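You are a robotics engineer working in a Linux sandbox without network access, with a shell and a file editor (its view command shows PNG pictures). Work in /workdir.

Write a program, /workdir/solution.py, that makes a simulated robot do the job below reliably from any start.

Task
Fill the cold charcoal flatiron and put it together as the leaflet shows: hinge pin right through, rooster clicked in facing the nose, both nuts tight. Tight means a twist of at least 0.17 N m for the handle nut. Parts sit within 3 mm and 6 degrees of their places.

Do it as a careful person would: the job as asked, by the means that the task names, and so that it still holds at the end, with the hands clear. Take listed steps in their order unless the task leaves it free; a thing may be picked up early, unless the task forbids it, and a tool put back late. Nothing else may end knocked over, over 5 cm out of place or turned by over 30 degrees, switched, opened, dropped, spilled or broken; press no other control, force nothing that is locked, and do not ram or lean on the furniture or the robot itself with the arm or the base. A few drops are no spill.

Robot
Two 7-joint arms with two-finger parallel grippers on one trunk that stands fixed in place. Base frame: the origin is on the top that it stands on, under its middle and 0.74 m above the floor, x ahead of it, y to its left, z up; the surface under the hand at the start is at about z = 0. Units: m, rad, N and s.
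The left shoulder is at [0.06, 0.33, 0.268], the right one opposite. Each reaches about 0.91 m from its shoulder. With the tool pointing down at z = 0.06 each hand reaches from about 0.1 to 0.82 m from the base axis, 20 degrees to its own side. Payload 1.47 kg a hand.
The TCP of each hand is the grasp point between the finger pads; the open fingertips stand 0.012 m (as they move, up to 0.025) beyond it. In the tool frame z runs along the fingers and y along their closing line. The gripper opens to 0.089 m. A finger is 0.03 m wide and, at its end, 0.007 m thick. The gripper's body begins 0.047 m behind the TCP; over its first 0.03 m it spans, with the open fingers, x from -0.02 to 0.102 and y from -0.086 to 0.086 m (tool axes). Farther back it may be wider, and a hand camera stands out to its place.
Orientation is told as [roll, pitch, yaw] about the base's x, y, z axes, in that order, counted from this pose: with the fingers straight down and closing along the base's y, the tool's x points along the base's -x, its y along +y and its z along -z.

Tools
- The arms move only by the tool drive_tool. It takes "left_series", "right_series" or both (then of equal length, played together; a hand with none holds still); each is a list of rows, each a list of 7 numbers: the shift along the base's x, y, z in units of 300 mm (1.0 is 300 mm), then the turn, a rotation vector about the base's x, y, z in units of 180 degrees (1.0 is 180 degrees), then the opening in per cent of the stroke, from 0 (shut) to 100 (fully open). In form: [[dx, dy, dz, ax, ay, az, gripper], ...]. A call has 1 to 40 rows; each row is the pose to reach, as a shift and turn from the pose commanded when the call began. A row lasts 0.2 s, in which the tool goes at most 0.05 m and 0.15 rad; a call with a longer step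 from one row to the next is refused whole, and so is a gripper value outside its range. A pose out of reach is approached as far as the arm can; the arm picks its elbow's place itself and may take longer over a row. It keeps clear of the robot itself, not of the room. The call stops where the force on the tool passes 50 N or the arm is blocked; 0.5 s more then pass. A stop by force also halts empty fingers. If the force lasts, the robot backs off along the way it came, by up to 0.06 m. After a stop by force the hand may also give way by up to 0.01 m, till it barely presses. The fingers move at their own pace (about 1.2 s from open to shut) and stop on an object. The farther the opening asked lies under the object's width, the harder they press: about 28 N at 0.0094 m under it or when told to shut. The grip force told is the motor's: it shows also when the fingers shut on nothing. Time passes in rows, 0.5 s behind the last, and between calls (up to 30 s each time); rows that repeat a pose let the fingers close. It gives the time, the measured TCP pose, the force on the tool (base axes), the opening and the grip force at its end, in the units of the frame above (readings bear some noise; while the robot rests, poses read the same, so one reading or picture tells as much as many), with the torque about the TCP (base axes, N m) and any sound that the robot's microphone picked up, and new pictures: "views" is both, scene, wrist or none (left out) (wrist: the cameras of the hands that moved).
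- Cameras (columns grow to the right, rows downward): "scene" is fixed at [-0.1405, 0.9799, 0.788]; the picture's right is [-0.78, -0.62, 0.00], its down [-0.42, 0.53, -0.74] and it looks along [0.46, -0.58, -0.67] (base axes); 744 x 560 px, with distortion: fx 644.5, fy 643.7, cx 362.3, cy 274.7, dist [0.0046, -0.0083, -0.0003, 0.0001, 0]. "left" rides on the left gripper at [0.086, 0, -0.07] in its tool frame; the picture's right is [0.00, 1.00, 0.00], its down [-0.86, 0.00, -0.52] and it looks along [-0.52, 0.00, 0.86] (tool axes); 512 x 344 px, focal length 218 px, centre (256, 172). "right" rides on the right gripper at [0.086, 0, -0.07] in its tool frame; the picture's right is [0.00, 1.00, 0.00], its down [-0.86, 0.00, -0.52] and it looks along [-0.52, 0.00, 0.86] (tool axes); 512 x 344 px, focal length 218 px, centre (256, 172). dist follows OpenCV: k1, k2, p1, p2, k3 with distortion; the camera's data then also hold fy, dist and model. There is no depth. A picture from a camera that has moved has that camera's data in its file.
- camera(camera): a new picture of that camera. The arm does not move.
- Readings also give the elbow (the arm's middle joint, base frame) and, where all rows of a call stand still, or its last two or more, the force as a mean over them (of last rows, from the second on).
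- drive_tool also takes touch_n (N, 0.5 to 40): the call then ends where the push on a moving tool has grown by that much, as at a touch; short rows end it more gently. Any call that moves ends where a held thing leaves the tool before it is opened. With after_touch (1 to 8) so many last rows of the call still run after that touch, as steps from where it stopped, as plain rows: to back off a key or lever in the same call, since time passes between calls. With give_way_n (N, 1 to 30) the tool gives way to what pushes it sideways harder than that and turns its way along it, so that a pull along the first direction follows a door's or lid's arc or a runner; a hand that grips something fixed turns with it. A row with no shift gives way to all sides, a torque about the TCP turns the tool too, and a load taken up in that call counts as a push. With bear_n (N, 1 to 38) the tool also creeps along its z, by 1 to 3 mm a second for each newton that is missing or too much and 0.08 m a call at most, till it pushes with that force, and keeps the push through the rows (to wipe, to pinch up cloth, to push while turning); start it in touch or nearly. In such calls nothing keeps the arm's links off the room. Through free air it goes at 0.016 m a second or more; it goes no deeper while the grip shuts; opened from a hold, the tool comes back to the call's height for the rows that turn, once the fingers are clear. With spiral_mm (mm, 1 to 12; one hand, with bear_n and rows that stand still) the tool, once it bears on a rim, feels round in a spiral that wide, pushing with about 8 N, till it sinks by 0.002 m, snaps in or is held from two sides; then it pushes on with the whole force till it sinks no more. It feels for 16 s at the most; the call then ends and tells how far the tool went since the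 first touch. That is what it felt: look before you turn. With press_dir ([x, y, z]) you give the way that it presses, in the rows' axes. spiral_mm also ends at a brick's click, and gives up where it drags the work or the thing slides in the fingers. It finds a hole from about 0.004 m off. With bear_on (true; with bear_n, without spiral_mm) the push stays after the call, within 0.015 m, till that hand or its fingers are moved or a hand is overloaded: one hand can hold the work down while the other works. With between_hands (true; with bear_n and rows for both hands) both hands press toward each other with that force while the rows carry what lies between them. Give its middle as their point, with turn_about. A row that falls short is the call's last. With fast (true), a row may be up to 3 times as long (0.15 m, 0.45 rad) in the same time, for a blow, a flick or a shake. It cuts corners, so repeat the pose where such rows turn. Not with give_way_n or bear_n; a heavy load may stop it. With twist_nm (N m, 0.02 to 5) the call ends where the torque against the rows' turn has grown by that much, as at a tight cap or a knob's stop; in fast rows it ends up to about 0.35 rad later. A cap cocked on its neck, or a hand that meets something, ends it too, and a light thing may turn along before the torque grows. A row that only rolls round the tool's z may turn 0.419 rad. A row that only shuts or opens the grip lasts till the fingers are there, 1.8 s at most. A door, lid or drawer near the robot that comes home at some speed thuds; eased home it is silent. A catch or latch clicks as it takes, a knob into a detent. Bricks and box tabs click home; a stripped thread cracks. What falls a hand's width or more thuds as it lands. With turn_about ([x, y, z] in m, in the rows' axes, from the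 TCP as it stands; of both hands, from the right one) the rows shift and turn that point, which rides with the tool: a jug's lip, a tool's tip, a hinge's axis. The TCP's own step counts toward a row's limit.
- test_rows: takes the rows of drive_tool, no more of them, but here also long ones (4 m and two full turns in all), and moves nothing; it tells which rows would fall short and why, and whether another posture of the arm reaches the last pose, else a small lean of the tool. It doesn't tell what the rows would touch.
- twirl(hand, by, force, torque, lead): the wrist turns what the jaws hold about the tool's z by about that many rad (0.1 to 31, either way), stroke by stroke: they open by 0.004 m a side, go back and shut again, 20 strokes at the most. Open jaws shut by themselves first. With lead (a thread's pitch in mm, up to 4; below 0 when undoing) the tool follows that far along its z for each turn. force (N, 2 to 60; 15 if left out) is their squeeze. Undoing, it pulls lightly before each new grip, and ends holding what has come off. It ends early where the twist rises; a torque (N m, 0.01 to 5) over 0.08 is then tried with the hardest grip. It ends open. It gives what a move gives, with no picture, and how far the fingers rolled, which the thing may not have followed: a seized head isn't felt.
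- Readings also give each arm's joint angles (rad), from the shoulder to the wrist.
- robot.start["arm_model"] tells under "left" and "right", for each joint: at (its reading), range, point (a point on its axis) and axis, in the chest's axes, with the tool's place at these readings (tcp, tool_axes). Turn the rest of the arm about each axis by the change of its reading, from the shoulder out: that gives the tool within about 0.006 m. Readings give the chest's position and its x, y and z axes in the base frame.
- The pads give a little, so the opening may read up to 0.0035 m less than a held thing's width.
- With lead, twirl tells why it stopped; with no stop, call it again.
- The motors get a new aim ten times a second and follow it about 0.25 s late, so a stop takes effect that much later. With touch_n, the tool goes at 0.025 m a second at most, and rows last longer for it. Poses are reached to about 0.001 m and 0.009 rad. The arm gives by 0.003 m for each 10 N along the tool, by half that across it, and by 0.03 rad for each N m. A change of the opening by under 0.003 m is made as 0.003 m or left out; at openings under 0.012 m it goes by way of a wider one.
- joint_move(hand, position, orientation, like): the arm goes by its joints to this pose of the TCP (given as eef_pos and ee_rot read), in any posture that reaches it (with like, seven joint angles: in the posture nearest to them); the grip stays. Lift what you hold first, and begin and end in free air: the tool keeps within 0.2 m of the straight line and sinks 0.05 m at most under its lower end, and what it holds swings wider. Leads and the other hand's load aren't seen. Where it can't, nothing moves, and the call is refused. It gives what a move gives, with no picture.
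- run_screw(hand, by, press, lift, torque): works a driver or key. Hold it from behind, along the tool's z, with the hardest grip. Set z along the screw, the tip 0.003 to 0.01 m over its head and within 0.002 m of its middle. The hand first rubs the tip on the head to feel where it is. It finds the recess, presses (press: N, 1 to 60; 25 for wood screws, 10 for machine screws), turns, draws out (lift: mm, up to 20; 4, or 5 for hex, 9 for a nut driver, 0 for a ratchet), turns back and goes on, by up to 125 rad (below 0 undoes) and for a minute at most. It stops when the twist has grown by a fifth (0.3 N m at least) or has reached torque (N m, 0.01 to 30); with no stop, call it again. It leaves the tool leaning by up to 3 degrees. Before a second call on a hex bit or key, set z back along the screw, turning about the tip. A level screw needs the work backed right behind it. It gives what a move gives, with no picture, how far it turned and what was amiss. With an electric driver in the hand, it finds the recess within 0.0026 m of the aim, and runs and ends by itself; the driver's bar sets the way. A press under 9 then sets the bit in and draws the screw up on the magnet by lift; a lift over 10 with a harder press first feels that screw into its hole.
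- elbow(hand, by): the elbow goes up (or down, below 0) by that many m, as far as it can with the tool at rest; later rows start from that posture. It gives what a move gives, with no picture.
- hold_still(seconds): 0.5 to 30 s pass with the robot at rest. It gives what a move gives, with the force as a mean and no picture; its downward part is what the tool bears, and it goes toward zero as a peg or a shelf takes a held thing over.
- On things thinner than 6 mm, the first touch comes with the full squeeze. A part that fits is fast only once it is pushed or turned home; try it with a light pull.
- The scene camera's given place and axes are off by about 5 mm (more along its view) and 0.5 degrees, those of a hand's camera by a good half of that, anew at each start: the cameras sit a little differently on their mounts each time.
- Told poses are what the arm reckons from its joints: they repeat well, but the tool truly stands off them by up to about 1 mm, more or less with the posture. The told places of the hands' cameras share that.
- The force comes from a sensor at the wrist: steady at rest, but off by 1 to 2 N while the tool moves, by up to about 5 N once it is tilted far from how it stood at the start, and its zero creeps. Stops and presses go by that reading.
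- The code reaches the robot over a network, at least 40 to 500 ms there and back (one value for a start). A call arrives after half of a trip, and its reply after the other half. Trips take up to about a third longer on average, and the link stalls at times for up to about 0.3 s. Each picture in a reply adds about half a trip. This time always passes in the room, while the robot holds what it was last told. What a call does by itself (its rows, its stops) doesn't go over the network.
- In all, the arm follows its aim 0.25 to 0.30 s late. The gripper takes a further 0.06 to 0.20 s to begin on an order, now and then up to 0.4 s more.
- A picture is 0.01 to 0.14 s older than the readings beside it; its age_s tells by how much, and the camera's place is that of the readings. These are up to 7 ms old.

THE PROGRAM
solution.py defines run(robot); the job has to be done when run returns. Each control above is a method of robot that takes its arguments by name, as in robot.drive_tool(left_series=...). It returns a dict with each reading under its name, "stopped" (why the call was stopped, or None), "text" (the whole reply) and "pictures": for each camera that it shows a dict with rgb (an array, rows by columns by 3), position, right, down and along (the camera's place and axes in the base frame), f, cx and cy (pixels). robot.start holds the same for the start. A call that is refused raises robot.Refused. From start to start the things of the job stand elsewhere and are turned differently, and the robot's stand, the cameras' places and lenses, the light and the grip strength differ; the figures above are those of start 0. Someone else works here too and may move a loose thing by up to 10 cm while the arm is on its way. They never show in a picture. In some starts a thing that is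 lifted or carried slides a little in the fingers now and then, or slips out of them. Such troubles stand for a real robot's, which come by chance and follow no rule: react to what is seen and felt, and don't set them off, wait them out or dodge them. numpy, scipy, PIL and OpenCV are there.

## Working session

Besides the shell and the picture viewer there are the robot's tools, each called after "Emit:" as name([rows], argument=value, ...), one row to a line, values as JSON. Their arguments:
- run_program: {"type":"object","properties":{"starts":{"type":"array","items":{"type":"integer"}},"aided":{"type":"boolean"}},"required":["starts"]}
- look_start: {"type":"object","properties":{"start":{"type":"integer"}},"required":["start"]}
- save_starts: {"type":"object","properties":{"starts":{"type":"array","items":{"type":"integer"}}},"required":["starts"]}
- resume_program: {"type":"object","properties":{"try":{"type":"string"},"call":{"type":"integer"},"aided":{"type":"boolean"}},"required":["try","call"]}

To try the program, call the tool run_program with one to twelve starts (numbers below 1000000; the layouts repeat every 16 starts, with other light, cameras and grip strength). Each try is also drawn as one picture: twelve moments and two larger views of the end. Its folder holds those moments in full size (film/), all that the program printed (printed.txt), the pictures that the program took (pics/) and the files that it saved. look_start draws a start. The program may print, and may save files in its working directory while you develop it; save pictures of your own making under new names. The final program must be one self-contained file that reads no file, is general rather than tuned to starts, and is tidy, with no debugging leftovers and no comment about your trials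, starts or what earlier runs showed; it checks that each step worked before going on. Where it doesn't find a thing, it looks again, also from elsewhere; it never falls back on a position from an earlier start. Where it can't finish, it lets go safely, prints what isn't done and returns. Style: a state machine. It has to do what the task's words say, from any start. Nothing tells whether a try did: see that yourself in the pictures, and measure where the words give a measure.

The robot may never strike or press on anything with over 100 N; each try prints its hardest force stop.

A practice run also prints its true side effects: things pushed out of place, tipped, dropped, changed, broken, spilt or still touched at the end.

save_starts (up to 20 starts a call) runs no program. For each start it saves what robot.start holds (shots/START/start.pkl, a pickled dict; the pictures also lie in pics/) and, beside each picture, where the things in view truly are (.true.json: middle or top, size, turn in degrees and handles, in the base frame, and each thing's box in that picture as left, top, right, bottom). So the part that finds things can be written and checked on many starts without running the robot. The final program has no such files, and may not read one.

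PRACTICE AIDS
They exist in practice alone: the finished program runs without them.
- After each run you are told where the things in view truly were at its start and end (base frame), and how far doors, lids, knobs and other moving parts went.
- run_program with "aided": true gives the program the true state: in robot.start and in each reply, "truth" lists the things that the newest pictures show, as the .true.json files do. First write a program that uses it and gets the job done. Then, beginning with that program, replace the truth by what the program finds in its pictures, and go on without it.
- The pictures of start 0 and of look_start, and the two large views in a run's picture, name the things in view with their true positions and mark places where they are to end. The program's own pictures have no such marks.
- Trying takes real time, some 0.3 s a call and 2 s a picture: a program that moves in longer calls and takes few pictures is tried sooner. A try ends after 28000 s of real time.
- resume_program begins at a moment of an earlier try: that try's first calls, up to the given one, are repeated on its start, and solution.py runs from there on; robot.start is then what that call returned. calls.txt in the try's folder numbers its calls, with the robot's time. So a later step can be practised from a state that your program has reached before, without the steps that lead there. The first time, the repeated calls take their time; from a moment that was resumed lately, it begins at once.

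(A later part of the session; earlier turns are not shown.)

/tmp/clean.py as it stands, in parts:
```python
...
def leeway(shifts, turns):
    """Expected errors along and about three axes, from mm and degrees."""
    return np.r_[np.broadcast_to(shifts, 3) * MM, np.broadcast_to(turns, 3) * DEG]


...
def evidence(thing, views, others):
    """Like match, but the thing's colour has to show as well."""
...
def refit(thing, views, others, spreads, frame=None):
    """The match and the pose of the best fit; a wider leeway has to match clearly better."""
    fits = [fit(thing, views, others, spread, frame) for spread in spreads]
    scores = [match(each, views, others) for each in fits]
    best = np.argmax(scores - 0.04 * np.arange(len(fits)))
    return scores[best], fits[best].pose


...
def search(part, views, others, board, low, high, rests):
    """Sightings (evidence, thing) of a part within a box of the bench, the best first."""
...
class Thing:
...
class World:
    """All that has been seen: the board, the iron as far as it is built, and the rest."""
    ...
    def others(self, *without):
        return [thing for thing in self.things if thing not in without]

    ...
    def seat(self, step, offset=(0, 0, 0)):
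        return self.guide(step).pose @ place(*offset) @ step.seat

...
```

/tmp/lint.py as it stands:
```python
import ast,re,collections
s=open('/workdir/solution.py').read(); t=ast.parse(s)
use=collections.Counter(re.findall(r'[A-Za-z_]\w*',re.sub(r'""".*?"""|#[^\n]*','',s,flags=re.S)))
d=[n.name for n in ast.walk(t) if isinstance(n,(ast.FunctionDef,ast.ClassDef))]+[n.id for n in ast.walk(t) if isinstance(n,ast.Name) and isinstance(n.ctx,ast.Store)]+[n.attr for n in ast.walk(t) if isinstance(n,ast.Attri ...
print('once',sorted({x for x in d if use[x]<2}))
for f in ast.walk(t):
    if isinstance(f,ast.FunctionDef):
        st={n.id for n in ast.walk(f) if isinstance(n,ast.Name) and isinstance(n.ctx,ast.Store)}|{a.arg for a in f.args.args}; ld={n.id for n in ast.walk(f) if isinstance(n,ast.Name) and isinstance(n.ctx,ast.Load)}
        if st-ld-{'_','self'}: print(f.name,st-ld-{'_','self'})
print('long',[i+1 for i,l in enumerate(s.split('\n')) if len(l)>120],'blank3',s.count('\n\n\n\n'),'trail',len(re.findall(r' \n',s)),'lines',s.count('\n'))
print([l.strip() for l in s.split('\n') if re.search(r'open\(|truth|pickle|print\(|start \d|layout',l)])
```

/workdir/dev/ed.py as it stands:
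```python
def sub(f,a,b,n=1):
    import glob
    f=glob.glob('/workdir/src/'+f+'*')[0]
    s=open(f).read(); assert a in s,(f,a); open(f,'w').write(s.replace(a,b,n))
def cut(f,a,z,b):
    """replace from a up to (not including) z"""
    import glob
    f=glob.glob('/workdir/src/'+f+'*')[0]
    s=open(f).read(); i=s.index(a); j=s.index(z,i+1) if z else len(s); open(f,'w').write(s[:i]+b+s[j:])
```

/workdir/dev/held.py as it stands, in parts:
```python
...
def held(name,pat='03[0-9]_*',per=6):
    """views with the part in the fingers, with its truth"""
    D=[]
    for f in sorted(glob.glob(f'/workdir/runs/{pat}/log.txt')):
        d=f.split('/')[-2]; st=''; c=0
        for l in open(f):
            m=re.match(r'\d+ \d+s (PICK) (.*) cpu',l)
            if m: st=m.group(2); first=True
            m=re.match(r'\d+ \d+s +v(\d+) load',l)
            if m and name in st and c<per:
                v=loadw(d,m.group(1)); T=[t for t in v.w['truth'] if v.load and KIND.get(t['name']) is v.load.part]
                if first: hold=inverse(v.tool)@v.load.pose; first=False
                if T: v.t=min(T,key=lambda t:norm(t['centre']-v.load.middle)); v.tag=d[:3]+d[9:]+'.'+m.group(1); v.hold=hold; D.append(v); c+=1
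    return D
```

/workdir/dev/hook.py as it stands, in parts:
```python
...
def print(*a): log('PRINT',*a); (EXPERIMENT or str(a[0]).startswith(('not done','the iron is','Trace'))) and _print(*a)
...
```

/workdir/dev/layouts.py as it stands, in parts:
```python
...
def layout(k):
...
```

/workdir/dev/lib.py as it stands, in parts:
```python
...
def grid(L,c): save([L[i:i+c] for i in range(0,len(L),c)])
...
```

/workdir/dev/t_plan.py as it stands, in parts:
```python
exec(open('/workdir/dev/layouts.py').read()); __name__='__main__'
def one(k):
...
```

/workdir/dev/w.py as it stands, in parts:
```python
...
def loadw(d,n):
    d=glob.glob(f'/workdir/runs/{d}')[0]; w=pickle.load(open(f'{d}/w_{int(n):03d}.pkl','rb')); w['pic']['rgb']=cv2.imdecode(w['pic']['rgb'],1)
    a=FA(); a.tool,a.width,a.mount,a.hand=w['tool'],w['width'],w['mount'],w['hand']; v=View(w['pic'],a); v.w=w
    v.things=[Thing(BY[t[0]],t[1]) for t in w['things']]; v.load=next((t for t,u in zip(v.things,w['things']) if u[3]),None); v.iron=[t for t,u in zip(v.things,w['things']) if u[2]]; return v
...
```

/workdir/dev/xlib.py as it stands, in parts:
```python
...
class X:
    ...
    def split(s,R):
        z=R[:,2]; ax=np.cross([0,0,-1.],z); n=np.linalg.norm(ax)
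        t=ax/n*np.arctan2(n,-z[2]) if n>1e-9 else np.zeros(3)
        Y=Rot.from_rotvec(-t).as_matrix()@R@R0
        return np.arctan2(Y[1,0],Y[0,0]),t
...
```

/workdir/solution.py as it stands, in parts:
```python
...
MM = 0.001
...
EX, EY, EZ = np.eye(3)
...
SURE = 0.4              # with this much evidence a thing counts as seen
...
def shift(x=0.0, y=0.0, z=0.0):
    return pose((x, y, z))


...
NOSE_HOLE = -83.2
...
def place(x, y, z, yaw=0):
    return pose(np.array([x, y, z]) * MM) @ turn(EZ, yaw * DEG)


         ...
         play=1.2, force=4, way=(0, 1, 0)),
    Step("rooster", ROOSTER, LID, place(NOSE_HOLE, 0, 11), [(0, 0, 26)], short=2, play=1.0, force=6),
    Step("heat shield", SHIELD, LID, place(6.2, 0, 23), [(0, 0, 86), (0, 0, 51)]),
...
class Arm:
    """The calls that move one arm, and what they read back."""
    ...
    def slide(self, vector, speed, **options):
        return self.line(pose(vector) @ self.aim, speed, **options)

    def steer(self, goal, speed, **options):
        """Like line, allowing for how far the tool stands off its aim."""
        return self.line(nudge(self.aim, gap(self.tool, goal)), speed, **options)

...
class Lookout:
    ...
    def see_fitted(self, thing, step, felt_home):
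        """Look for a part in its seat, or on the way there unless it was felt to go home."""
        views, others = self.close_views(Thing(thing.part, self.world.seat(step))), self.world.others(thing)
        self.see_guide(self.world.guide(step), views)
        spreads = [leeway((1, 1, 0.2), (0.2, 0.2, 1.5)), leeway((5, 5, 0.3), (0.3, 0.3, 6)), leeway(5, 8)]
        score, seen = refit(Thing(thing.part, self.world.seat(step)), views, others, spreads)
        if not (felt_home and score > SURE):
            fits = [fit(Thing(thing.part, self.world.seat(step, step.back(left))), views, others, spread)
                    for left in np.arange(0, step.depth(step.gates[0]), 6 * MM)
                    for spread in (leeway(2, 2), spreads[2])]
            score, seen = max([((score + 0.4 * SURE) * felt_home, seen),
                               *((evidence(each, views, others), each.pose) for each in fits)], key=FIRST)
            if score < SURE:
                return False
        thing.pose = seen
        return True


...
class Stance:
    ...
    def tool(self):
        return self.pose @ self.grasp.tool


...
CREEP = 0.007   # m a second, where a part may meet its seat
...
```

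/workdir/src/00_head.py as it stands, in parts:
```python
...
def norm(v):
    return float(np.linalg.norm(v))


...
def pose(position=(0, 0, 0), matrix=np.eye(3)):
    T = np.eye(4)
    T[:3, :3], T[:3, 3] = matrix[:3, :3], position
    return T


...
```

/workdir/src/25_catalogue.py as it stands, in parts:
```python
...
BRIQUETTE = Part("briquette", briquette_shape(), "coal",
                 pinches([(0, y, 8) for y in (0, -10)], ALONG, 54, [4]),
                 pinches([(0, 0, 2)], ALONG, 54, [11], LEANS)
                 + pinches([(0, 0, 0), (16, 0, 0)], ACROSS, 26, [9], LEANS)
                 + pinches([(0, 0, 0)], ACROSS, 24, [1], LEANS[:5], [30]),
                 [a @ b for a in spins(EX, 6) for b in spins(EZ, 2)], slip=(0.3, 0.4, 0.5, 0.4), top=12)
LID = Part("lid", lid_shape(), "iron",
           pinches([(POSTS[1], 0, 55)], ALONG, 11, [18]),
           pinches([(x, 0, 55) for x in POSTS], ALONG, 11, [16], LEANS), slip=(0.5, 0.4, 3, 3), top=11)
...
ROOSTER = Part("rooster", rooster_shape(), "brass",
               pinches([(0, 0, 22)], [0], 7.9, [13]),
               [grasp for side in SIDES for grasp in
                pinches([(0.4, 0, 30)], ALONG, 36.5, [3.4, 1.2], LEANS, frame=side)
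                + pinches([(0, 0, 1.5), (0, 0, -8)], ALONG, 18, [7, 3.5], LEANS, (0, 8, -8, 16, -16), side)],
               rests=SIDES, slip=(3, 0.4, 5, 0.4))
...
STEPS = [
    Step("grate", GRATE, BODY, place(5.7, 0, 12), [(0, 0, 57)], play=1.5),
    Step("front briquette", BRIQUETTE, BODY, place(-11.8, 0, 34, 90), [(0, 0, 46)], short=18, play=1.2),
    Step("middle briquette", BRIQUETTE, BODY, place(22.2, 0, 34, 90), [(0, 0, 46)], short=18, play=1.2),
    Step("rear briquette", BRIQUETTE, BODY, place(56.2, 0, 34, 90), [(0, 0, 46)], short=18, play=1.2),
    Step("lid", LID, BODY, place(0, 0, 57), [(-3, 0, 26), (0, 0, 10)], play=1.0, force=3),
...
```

View /tmp/a.png

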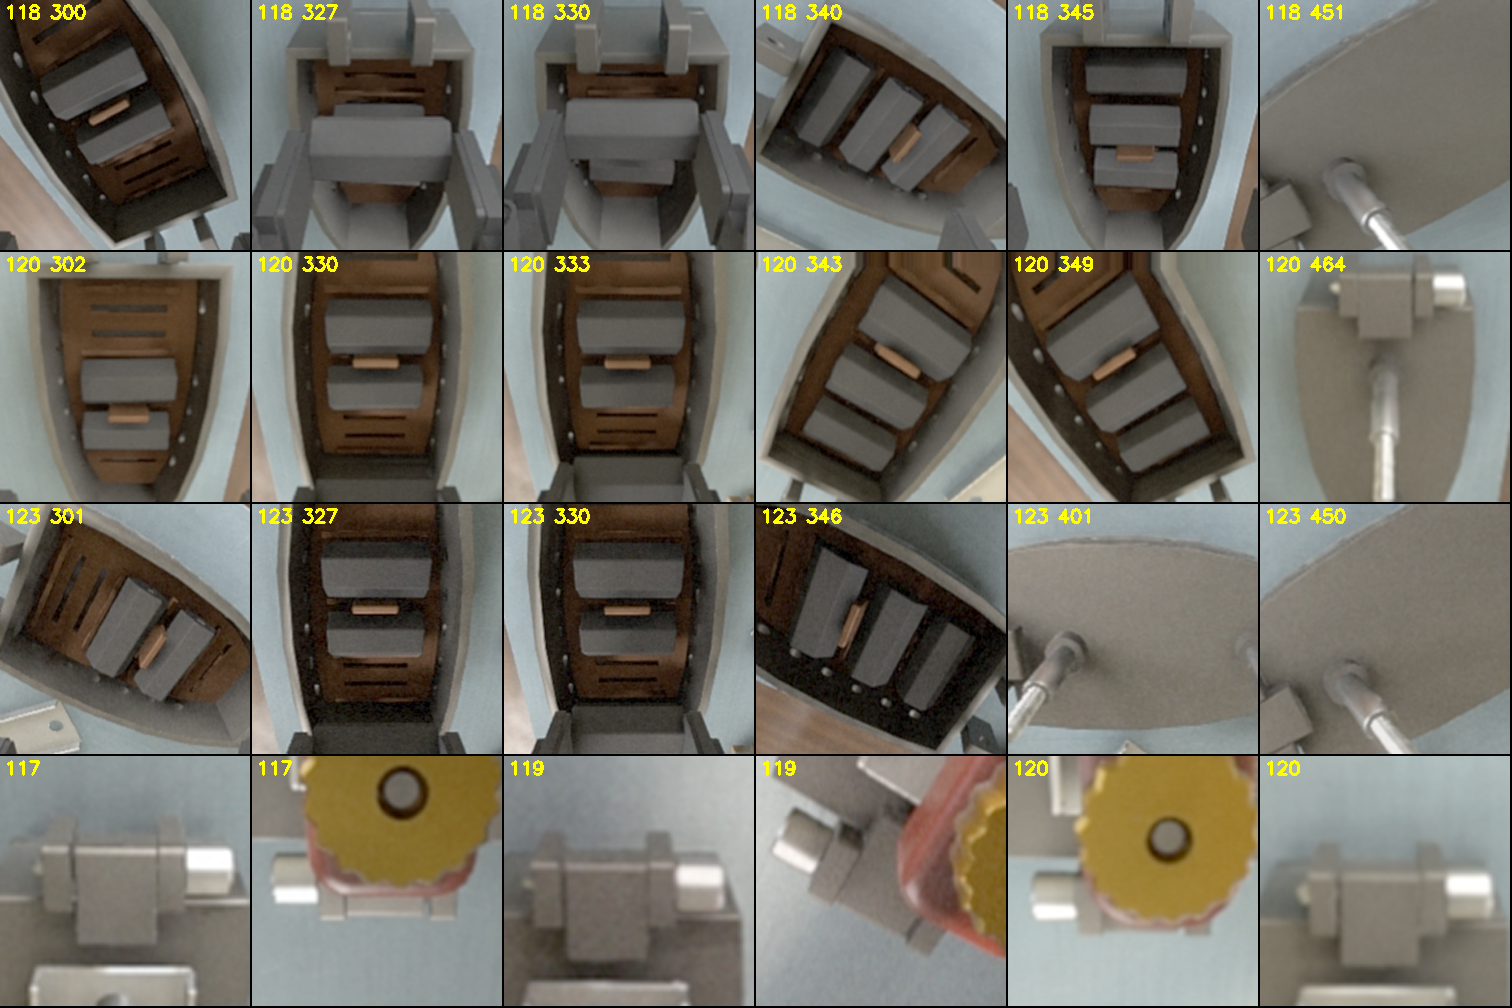

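```bash
cd /workdir && sed -i "s/and min(v.share(t,\[body\]) for t in P\[1:4\])>.3:/and min(v.share(t,[body]) for t in P[1:4])>.3 and evidence(P[3],[v],[body])>.8*match(P[3],[v],[body]):/" dev/V && for k in 118 120 123; do dev/V 061_start$k; done
cat > /tmp/t14.py <<'E'
exec(open('/workdir/dev/layouts.py').read()); __name__='__main__'
import re,multiprocessing as mp
C=[]
for d in sorted(glob.glob('/workdir/runs/03[457]*')+glob.glob('/workdir/runs/05[34]*')+glob.glob('/workdir/runs/060*')):
    for l in open(d+'/log.txt'):
        m=re.search(r'v(\d+) FITTED (.*) True \[(.*?)\] False',l)
        if m: C.append((d.split('/')[-1],int(m[1]),m[2]))
def one(c):
    r,n,name=c; V=[loadw(r,i) for i in(n-1,n)]; v=V[1]; i=[s.name for s in STEPS].index(name); st=STEPS[i]
    w=World(); w.things=v.things; w.iron=v.iron; w.board=v.things[1]
    th=min((t for t in v.things if t.part is st.part),key=lambda t:norm(t.pose[:3,3]-w.seat(st)[:3,3])); O=w.others(th)
    sp=[leeway((1, 1, 0.2), (0.2, 0.2, 1.5)), leeway((5, 5, 0.3), (0.3, 0.3, 6))]
    s,T=refit(Thing(st.part,w.seat(st)),V,O,sp); out=[(st.part.name,s,evidence(Thing(st.part,T),V,O))]
    if i<3:
        s,T=refit(Thing(BRIQUETTE,w.seat(STEPS[i+1])),V,w.things,sp); out.append(('empty',-s,-evidence(Thing(BRIQUETTE,T),V,w.things)))
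    return out
R=sum(mp.Pool(2).map(one,C,8),[])
for name in sorted({r[0] for r in R}):
    A=np.array([r[1:] for r in R if r[0]==name]); print(name,len(A),np.sort(A[:,0])[:5],np.sort(A[:,1])[:8])
E
timeout 560 python /tmp/t14.py
```

```text
118 hin 0.6/1(0.3) nut 1.5/0(0.4)
120 gra 0.5/1(0.5) bri 1.4/1(0.7) bri 1.0/1(0.7) bri 0.9/1(0.6) hin 1.2/0(0.5) nut 1.4/0(0.4)
123 gra 2.6/1(0.5) bri 1.0/1(0.6) bri 1.0/0(0.6) bri 0.3/1(0.7) hin 1.1/0(0.4) nut 1.5/0(0.4)
briquette 270 [0.35 0.44 0.44 0.44 0.48] [0.35 0.44 0.44 0.44 0.48 0.51 0.51 0.52]
empty 260 [-0.5  -0.48 -0.48 -0.46 -0.45] [-0.02 -0.01 -0.01 -0.01 -0.01 -0.01 -0.01 -0.01]
grate 66 [0.58 0.6  0.61 0.62 0.62] [0.32 0.34 0.35 0.36 0.43 0.45 0.46 0.46]
handle 59 [0.56 0.57 0.57 0.6  0.61] [0.56 0.57 0.57 0.6  0.61 0.62 0.63 0.64]
heat shield 59 [0.57 0.58 0.6  0.61 0.62] [0.57 0.58 0.6  0.61 0.62 0.63 0.64 0.65]
hinge pin 105 [0.33 0.34 0.36 0.37 0.37] [0.33 0.34 0.36 0.37 0.37 0.37 0.37 0.38]
lid 62 [0.52 0.52 0.54 0.54 0.55] [0.52 0.52 0.54 0.54 0.55 0.55 0.56 0.56]
nut 115 [0.41 0.41 0.42 0.42 0.44] [0.41 0.41 0.42 0.42 0.44 0.44 0.44 0.44]
rooster 114 [0.4  0.41 0.43 0.43 0.43] [0.38 0.4  0.41 0.43 0.43 0.43 0.43 0.43]
```

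```bash
cd /workdir && cat > /tmp/t15.py <<'E'
s=open('/workdir/dev/V').read(); exec(s[:s.index('L=[]')])
d='/workdir/runs/061_start117'; w,_=layout(5); body=w.iron[0]; lid=Thing(LID,w.seat(STEPS[4])); w.things=[body,lid]; S=w.seat(STEPS[6],(0,0,26))
F=sorted((f for f in glob.glob(d+'/pics/*.json') if 'scene' not in f),key=lambda f:int(f.split('/')[-1].split('_')[0]))
L=[]; I=[i for i,f in enumerate(F) if i>60 and norm((view(f).tool-S@ROOSTER.holds[0].tool)[:3,3])<.035]
for i in sorted(set(I+[i-1 for i in I])):
    f=F[i]; v=view(f,.008); im=cv2.resize(v.rgb[130:270,196:316],None,fx=2.1,fy=2.1,interpolation=cv2.INTER_CUBIC); cv2.putText(im,f.split('/')[-1][:3],(4,18),0,.6,(255,255,0),2); L.append(im)
    print(f.split('/')[-1][:3],(v.tool-S@ROOSTER.holds[0].tool)[:3,3]*1000)
grid(L,6)
E
python /tmp/t15.py
```

```text
551 [124.61  38.9  -39.02]
555 [-0.29 -0.16 19.53]
558 [-0.65 -0.83 -0.51]
573 [-0.37 -1.24 -0.23]
605 [ 0.09 -1.15  0.01]
763 [123.41  37.47 -39.68]
767 [ 0.37 -1.47 20.48]
771 [-0.69 -2.1  -0.31]
```

View /tmp/a.png

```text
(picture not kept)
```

```bash
cd /workdir && n=$(ls runs/061_start117/pics/*.json | grep -v "/000_" | sed 's/.*pics.//' | sort -n | grep -n "^558" | cut -d: -f1); grep camera runs/061_start117/calls.txt | sed -n "${n},$((n+2))p"; cat src/*.py > solution.py; cat >> solution.py <<'E'
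def run(robot):
    a=Arm(robot,'left'); a.opening=0; z0=a.tool[2,3]; print(a.tool[:3,3],a.force)
    a.slide(-25.5*MM*EZ,CREEP,touch_n=6); print(round((z0-a.tool[2,3])*1000,1),round((z0-a.aim[2,3])*1000,1),a.force,a.stopped)
    for _ in range(14):
        a.slide(-MM*EZ,.005,touch_n=12); print(round((z0-a.tool[2,3])*1000,1),round((z0-a.aim[2,3])*1000,1),a.force,'snap' in a.reply['text'])
        if a.force[2]>30 or 'snap' in a.reply['text']: break
E
grep -h -A3 " IN rooster (0" runs/060*/log.txt runs/054*/log.txt | grep " IN " | sed 's/.*calls//' | cut -c1-70 | head -24
```

```text
511 782.5 s camera
526 800.9 s camera
557 836.5 s camera
 11 [-1.4  0.5  3. ][-0.1 -0.1  0. ] F [-0.8 -1.4  0.8]
 2 [-0.2  0.1  2. ][ 0.  -0.3  0.1] F [1.7 2.5 0.6]
 6 [-0.4 -0.6  1.5][ 0.  -0.3 -0. ] F [-1.5 -0.3  1.8]
 10 [-2.   0.8  2.7][0.  0.  0.1] F [0.6 0.4 4.8]
 3 [-1.2  0.5  1.5][-0.   0.2  0.1] F [-0.9  0.2  0. ]
 10 [-1.2  0.   2. ][ 0.2 -0.1 -0.3] F [2.6 1.5 2.8]
 2 [-1.   0.1  1.3][-0.3  0.2  0. ] F [-1.9  0.3  1.3]
 2 [-0.2 -0.   1.2][-0.2  0.3 -0. ] F [1.3 0.3 2.3]
 3 [0.  0.  1.7][-0.3  0.2  0.4] F [0.6 2.7 0.1]
 2 [-1.1  0.1  2. ][0.3 0.  0.3] F [-0.5  0.   2. ]
 7 [-1.1  0.7  2.2][-0.1  0.1  0.2] F [0.  4.8 0.7]
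 2 [-0.2  0.5  1.1][ 0.  -0.2  0. ] F [0.7 0.2 0.5]
 6 [-1.  -0.1  2.4][ 0.3  0.2 -0.1] F [0.7 3.1 2.5]
 3 [-1.  -0.2  1.4][0.  0.3 0.2] F [0.3 1.1 0.5]
 2 [-0.4 -0.3  1.5][0.1 0.  0.2] F [ 1.6  2.  -0.2]
 2 [-1.   0.6  2.3][0.1 0.3 0. ] F [-1.2  4.1  3.4]
 11 [-1.2  1.   2.7][ 0.  -0.1  0.1] F [-0.2  0.2  0. ]
 7 [-0.9 -0.6  1.4][-0.1  0.1  0.1] F [ 0.7  0.6 -0.4]
 6 [-1.6  0.4  2.1][-0.1 -0.1 -0.3] F [-0.5  0.2  4.3]
 2 [0.1 0.2 1. ][-0.1  0.  -0. ] F [0.  0.7 0.5]
 11 [-1.1 -0.5  2.8][-0.2  0.6  0. ] F [1.1 2.4 0. ]
 10 [-1.2  0.2  1.2][ 0.   0.  -0.2] F [-1.6 -0.3  2.8]
```

Emit:
resume_program(try="061_start117", call=526)

```text
start 117: the program ran to its end; ended at 818 s after 15 calls; force stops 0; side effects: coal latch is still touched; coal latch does not stay where it was left; picture: runs/062_start117/film.png
truly, at the start (base frame, m): fire grate middle [0.23, 0.565, 0.025], turned 58.0 degrees; charcoal briquette middle [0.353, 0.614, 0.021], turned -18.0 degrees; charcoal briquette middle [0.466, 0.465, 0.021], turned 85.0 degrees; charcoal briquette middle [0.204, 0.422, 0.021], turned -143.0 degrees; flatiron lid middle [0.198, -0.052, 0.061], turned 42.0 degrees; hinge pin middle [0.422, 0.095, 0.026], turned -90.0 degrees; heat shield middle [0.441, 0.316, 0.015], turned 4.0 degrees; wooden handle middle [0.441, -0.003, 0.02], turned -38.0 degrees; rooster latch middle [0.272, 0.437, 0.017], turned -10.0 degrees; handle nut middle [0.428, -0.086, 0.016], turned -30.0 degrees; handle nut middle [0.556, -0.107, 0.007], turned 19.0 degrees; coiled strap middle [0.061, 0.831, 0.009], turned 90.0 degrees; folded orange pouch middle [0.16, 0.815, 0.009], turned -96.0 degrees; flatiron body middle [0.292, 0.249, 0.05], turned -90.0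 degrees; folded green pouch middle [0.26, 0.85, 0.009], turned -86.0 degrees; charcoal flatiron work board middle [0.342, 0.25, 0.017], turned -90.0 degrees
truly, at the end (base frame, m): flatiron lid middle [0.293, 0.249, 0.117], turned -90.0 degrees; hinge pin middle [0.287, 0.153, 0.079], turned -91.0 degrees; heat shield middle [0.441, 0.316, 0.015], turned 4.0 degrees; wooden handle middle [0.441, -0.003, 0.02], turned -38.0 degrees; rooster latch middle [0.294, 0.331, 0.098], turned -90.0 degrees; handle nut middle [0.428, -0.086, 0.016], turned -30.0 degrees; handle nut middle [0.556, -0.107, 0.007], turned 19.0 degrees; flatiron body middle [0.293, 0.249, 0.049], turned -90.0 degrees; charcoal flatiron work board middle [0.342, 0.25, 0.017], turned -90.0 degrees; charcoal flatiron leaflet middle [0.617, 0.257, 0.133], turned -89.0 degrees
truly, parts that move: pink mailer right inner wall turns from 90 (shut) to 0 (open) degrees: 0 at the start, 0 to 0 on the way, 0 at the end
[0.2926 0.3305 0.1364] [ 1.1 -0.9 -0.2]
13.9 14.0 [ 1.2 -0.1  1.1] True
13.8 15.0 [1.5 2.5 2.5] False
13.8 16.0 [0.6 2.7 4.8] False
14.1 17.0 [-0.1  3.2  6.5] False
14.1 18.0 [-0.8  2.7  7.5] False
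14.1 19.0 [-2.1  2.7  9.9] False
14.1 20.0 [-3.3  2.7 12.5] False
14.2 21.0 [-4.5  2.6 14.8] False
14.3 22.0 [-5.8  2.7 17.3] False
14.3 23.0 [-5.6  0.9 19. ] False
14.3 24.0 [-8.   2.4 22.1] False
14.4 25.0 [-8.2  0.9 24.2] False
14.4 26.0 [-7.9  2.9 25.7] False
14.3 27.0 [-8.9  3.4 28. ] False
14.4 28.0 [-9.9  3.1 30.2] False
```

```bash
cd /workdir && cat src/*.py > solution.py; cat >> solution.py <<'E'
def run(robot):
    a=Arm(robot,'left'); a.opening=0; T0=a.tool; calm=a.force
    a.slide(-9*MM*EZ,CREEP,touch_n=6)
    for y in (1.8,1.2,.6,0,-.6):
        row=[]
        for x in (-1.8,-1.2,-.6,0,.6):
            a.steer(shift(x*MM,y*MM,-9*MM)@T0,.01)
            ok=a.slide(-9*MM*EZ,CREEP,touch_n=6); p=(a.tool-T0)[:3,3]*1000; f=a.force-calm
            row.append(f"{-p[2]:4.1f}({p[0]:4.1f},{p[1]:4.1f}|{f[0]:2.0f},{f[1]:2.0f})")
            a.slide(EZ*(T0[2,3]-9*MM-a.aim[2,3]),.02)
        print(y,' '.join(row))
E
```

```text
(no output)
```

Emit:
resume_program(try="061_start117", call=526)

```text
start 117: the program ran to its end; ended at 898 s after 76 calls; force stops 0; side effects: coal latch is still touched; picture: runs/063_start117/film.png
truly, at the start (base frame, m): fire grate middle [0.23, 0.565, 0.025], turned 58.0 degrees; charcoal briquette middle [0.353, 0.614, 0.021], turned -18.0 degrees; charcoal briquette middle [0.466, 0.465, 0.021], turned 85.0 degrees; charcoal briquette middle [0.204, 0.422, 0.021], turned -143.0 degrees; flatiron lid middle [0.198, -0.052, 0.061], turned 42.0 degrees; hinge pin middle [0.422, 0.095, 0.026], turned -90.0 degrees; heat shield middle [0.441, 0.316, 0.015], turned 4.0 degrees; wooden handle middle [0.441, -0.003, 0.02], turned -38.0 degrees; rooster latch middle [0.272, 0.437, 0.017], turned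 -10.0 degrees; handle nut middle [0.428, -0.086, 0.016], turned -30.0 degrees; handle nut middle [0.556, -0.107, 0.007], turned 19.0 degrees; coiled strap middle [0.061, 0.831, 0.009], turned 90.0 degrees; folded orange pouch middle [0.16, 0.815, 0.009], turned -96.0 degrees; flatiron body middle [0.292, 0.249, 0.05], turned -90.0 degrees; folded green pouch middle [0.26, 0.85, 0.009], turned -86.0 degrees; charcoal flatiron work board middle [0.342, 0.25, 0.017], turned -90.0 degrees
truly, at the end (base frame, m): flatiron lid middle [0.292, 0.248, 0.118], turned -90.0 degrees; hinge pin middle [0.287, 0.153, 0.079], turned -91.0 degrees; heat shield middle [0.441, 0.316, 0.015], turned 4.0 degrees; wooden handle middle [0.441, -0.003, 0.02], turned -37.0 degrees; rooster latch middle [0.293, 0.33, 0.103], turned -90.0 degrees; handle nut middle [0.428, -0.086, 0.016], turned -30.0 degrees; handle nut middle [0.556, -0.107, 0.007], turned 19.0 degrees; flatiron body middle [0.292, 0.249, 0.05], turned -90.0 degrees; charcoal flatiron work board middle [0.342, 0.25, 0.017], turned -90.0 degrees; charcoal flatiron leaflet middle [0.617, 0.257, 0.133], turned -89.0 degrees
1.8 17.2(-1.1, 2.1| 3,-0) 17.6(-0.4, 1.4| 0, 0) 18.2(-0.3, 2.1| 0, 0) 17.9( 0.1, 1.6| 0, 0) 14.5( 0.4, 2.0|-0, 0)
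1.2 17.0(-0.9, 1.3| 1, 3) 18.2(-0.9, 1.4| 1, 0) 14.7( 0.1, 1.2| 0, 1) 14.4( 0.4, 1.2|-0, 1) 14.7( 0.3, 1.0|-0, 0)
0.6 14.6(-0.9, 1.4| 0, 1) 14.7(-0.7, 1.0|-0, 1) 15.0( 0.3, 1.1|-0, 1) 14.2( 0.2, 0.6|-0, 2)  8.7( 0.7, 0.5|-1, 1)
0 14.1(-1.4, 0.5| 0, 1) 14.1(-0.9, 0.9|-1, 1) 13.8( 0.2, 0.4|-0, 1) 14.2( 0.5, 0.5| 0, 1) 13.6( 1.0, 0.2|-0, 1)
-0.6 13.6(-1.7, 0.6| 0, 1) 13.5(-1.1, 0.0| 0, 2) 13.5(-0.2,-0.2|-0, 1) 13.2( 0.3,-0.2| 1, 3) 13.4( 1.0,-0.1|-0, 2)
```

```bash
cd /workdir && cat src/*.py > solution.py; python - <<'E'
import re,glob,numpy as np,collections
np.set_printoptions(precision=1,suppress=True,linewidth=220)
D=collections.defaultdict(list)
for d in sorted(glob.glob('/workdir/runs/03[457]*')+glob.glob('/workdir/runs/05[34]*')+glob.glob('/workdir/runs/060*')):
    bad=False
    for l in open(d+'/log.txt'):
        m=re.search(r' (NOTIN|IN) (?:front |rear |middle )?(.*\)) calls (\d+) \[(.*?)\]',l)
        if m and m[1]=='NOTIN': bad=True
        elif m: D[m[2]].append((int(m[3])>5 or bad,*np.array(m[4].split(),float))); bad=False
for k,v in D.items():
    v=np.array(v); r=v[v[:,0]>0,1:]; f=v[v[:,0]==0,1:]
    print(k,len(v),'retries',len(r),'first',np.median(f,0),*(['retry',np.percentile(r[:,:2],[15,50,85],axis=0).T.ravel()] if len(r) else []))
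E
```

```text
grate (0, 0, 57) 66 retries 2 first [ 0.  -0.1  0.6] retry [-0.6 -0.4 -0.2 -0.2 -0.1  0. ]
briquette (0, 0, 46) 190 retries 1 first [ 0.   0.1 16.6] retry [-0.1 -0.1 -0.1 -1.  -1.  -1. ]
lid (-3, 0, 26) 62 retries 7 first [-3.  -0.1  8.3] retry [-3.4 -2.8 -2.1 -0.9 -0.7 -0.2]
lid (0, 0, 10) 62 retries 13 first [ 0.1 -0.1  0.2] retry [-0.1  0.1  0.3 -0.8 -0.6  0.2]
hinge pin (0, -52, 0) 63 retries 20 first [-0.2  0.2 -0.4] retry [-0.8 -0.5 -0.3  0.1  1.2  1.6]
rooster in its block (0, 0, 27) 62 retries 9 first [0.  0.  4.6] retry [-1.2 -0.4  2.6 -0.1  0.5  0.8]
rooster (0, 0, 26) 59 retries 32 first [-0.4  0.1  1.5] retry [-1.4 -1.1 -0.4 -0.6  0.   0.5]
heat shield (0, 0, 86) 59 retries 0 first [ 0.   0.  49.5]
heat shield (0, 0, 51) 59 retries 8 first [0.  0.2 0.4] retry [-0.5  0.2  0.6  0.3  0.5  0.7]
handle (0, 0, 40) 59 retries 15 first [0.1 0.1 0.6] retry [-0.6  0.4  0.9 -0.1  0.3  0.5]
nut (0, 0, 24) 116 retries 42 first [-0.1  0.   6.2] retry [-0.8 -0.4  0.4 -0.6  0.1  0.5]
```

```bash
cd /workdir && python - <<'E'
exec(open('dev/ed.py').read())
sub('25','place(NOSE_HOLE, 0, 11), [(0, 0, 26)]','place(NOSE_HOLE, 0, 11), [(-1, 0, 26)]')
sub('60','''        if not (felt_home and score > SURE):
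''','''        if evidence(Thing(thing.part, seen), views, others) < 0.2 * score:   # an empty seat may have like edges
            score = 0
        if not (felt_home and score > SURE):
''')
E
cat src/*.py > solution.py; python /tmp/lint.py | head -3; python -c "import solution" && cp solution.py data/bak/clean_064.py
```

```text
once ['__post_init__']
long [] blank3 0 trail 0 lines 2270
['print(f"{state.__name__}: {trouble}")', 'print(f"the {arm.hand} arm is not parked: {trouble}")', 'print(f"not done: {undone}" if undone else "the iron is put together")']
```

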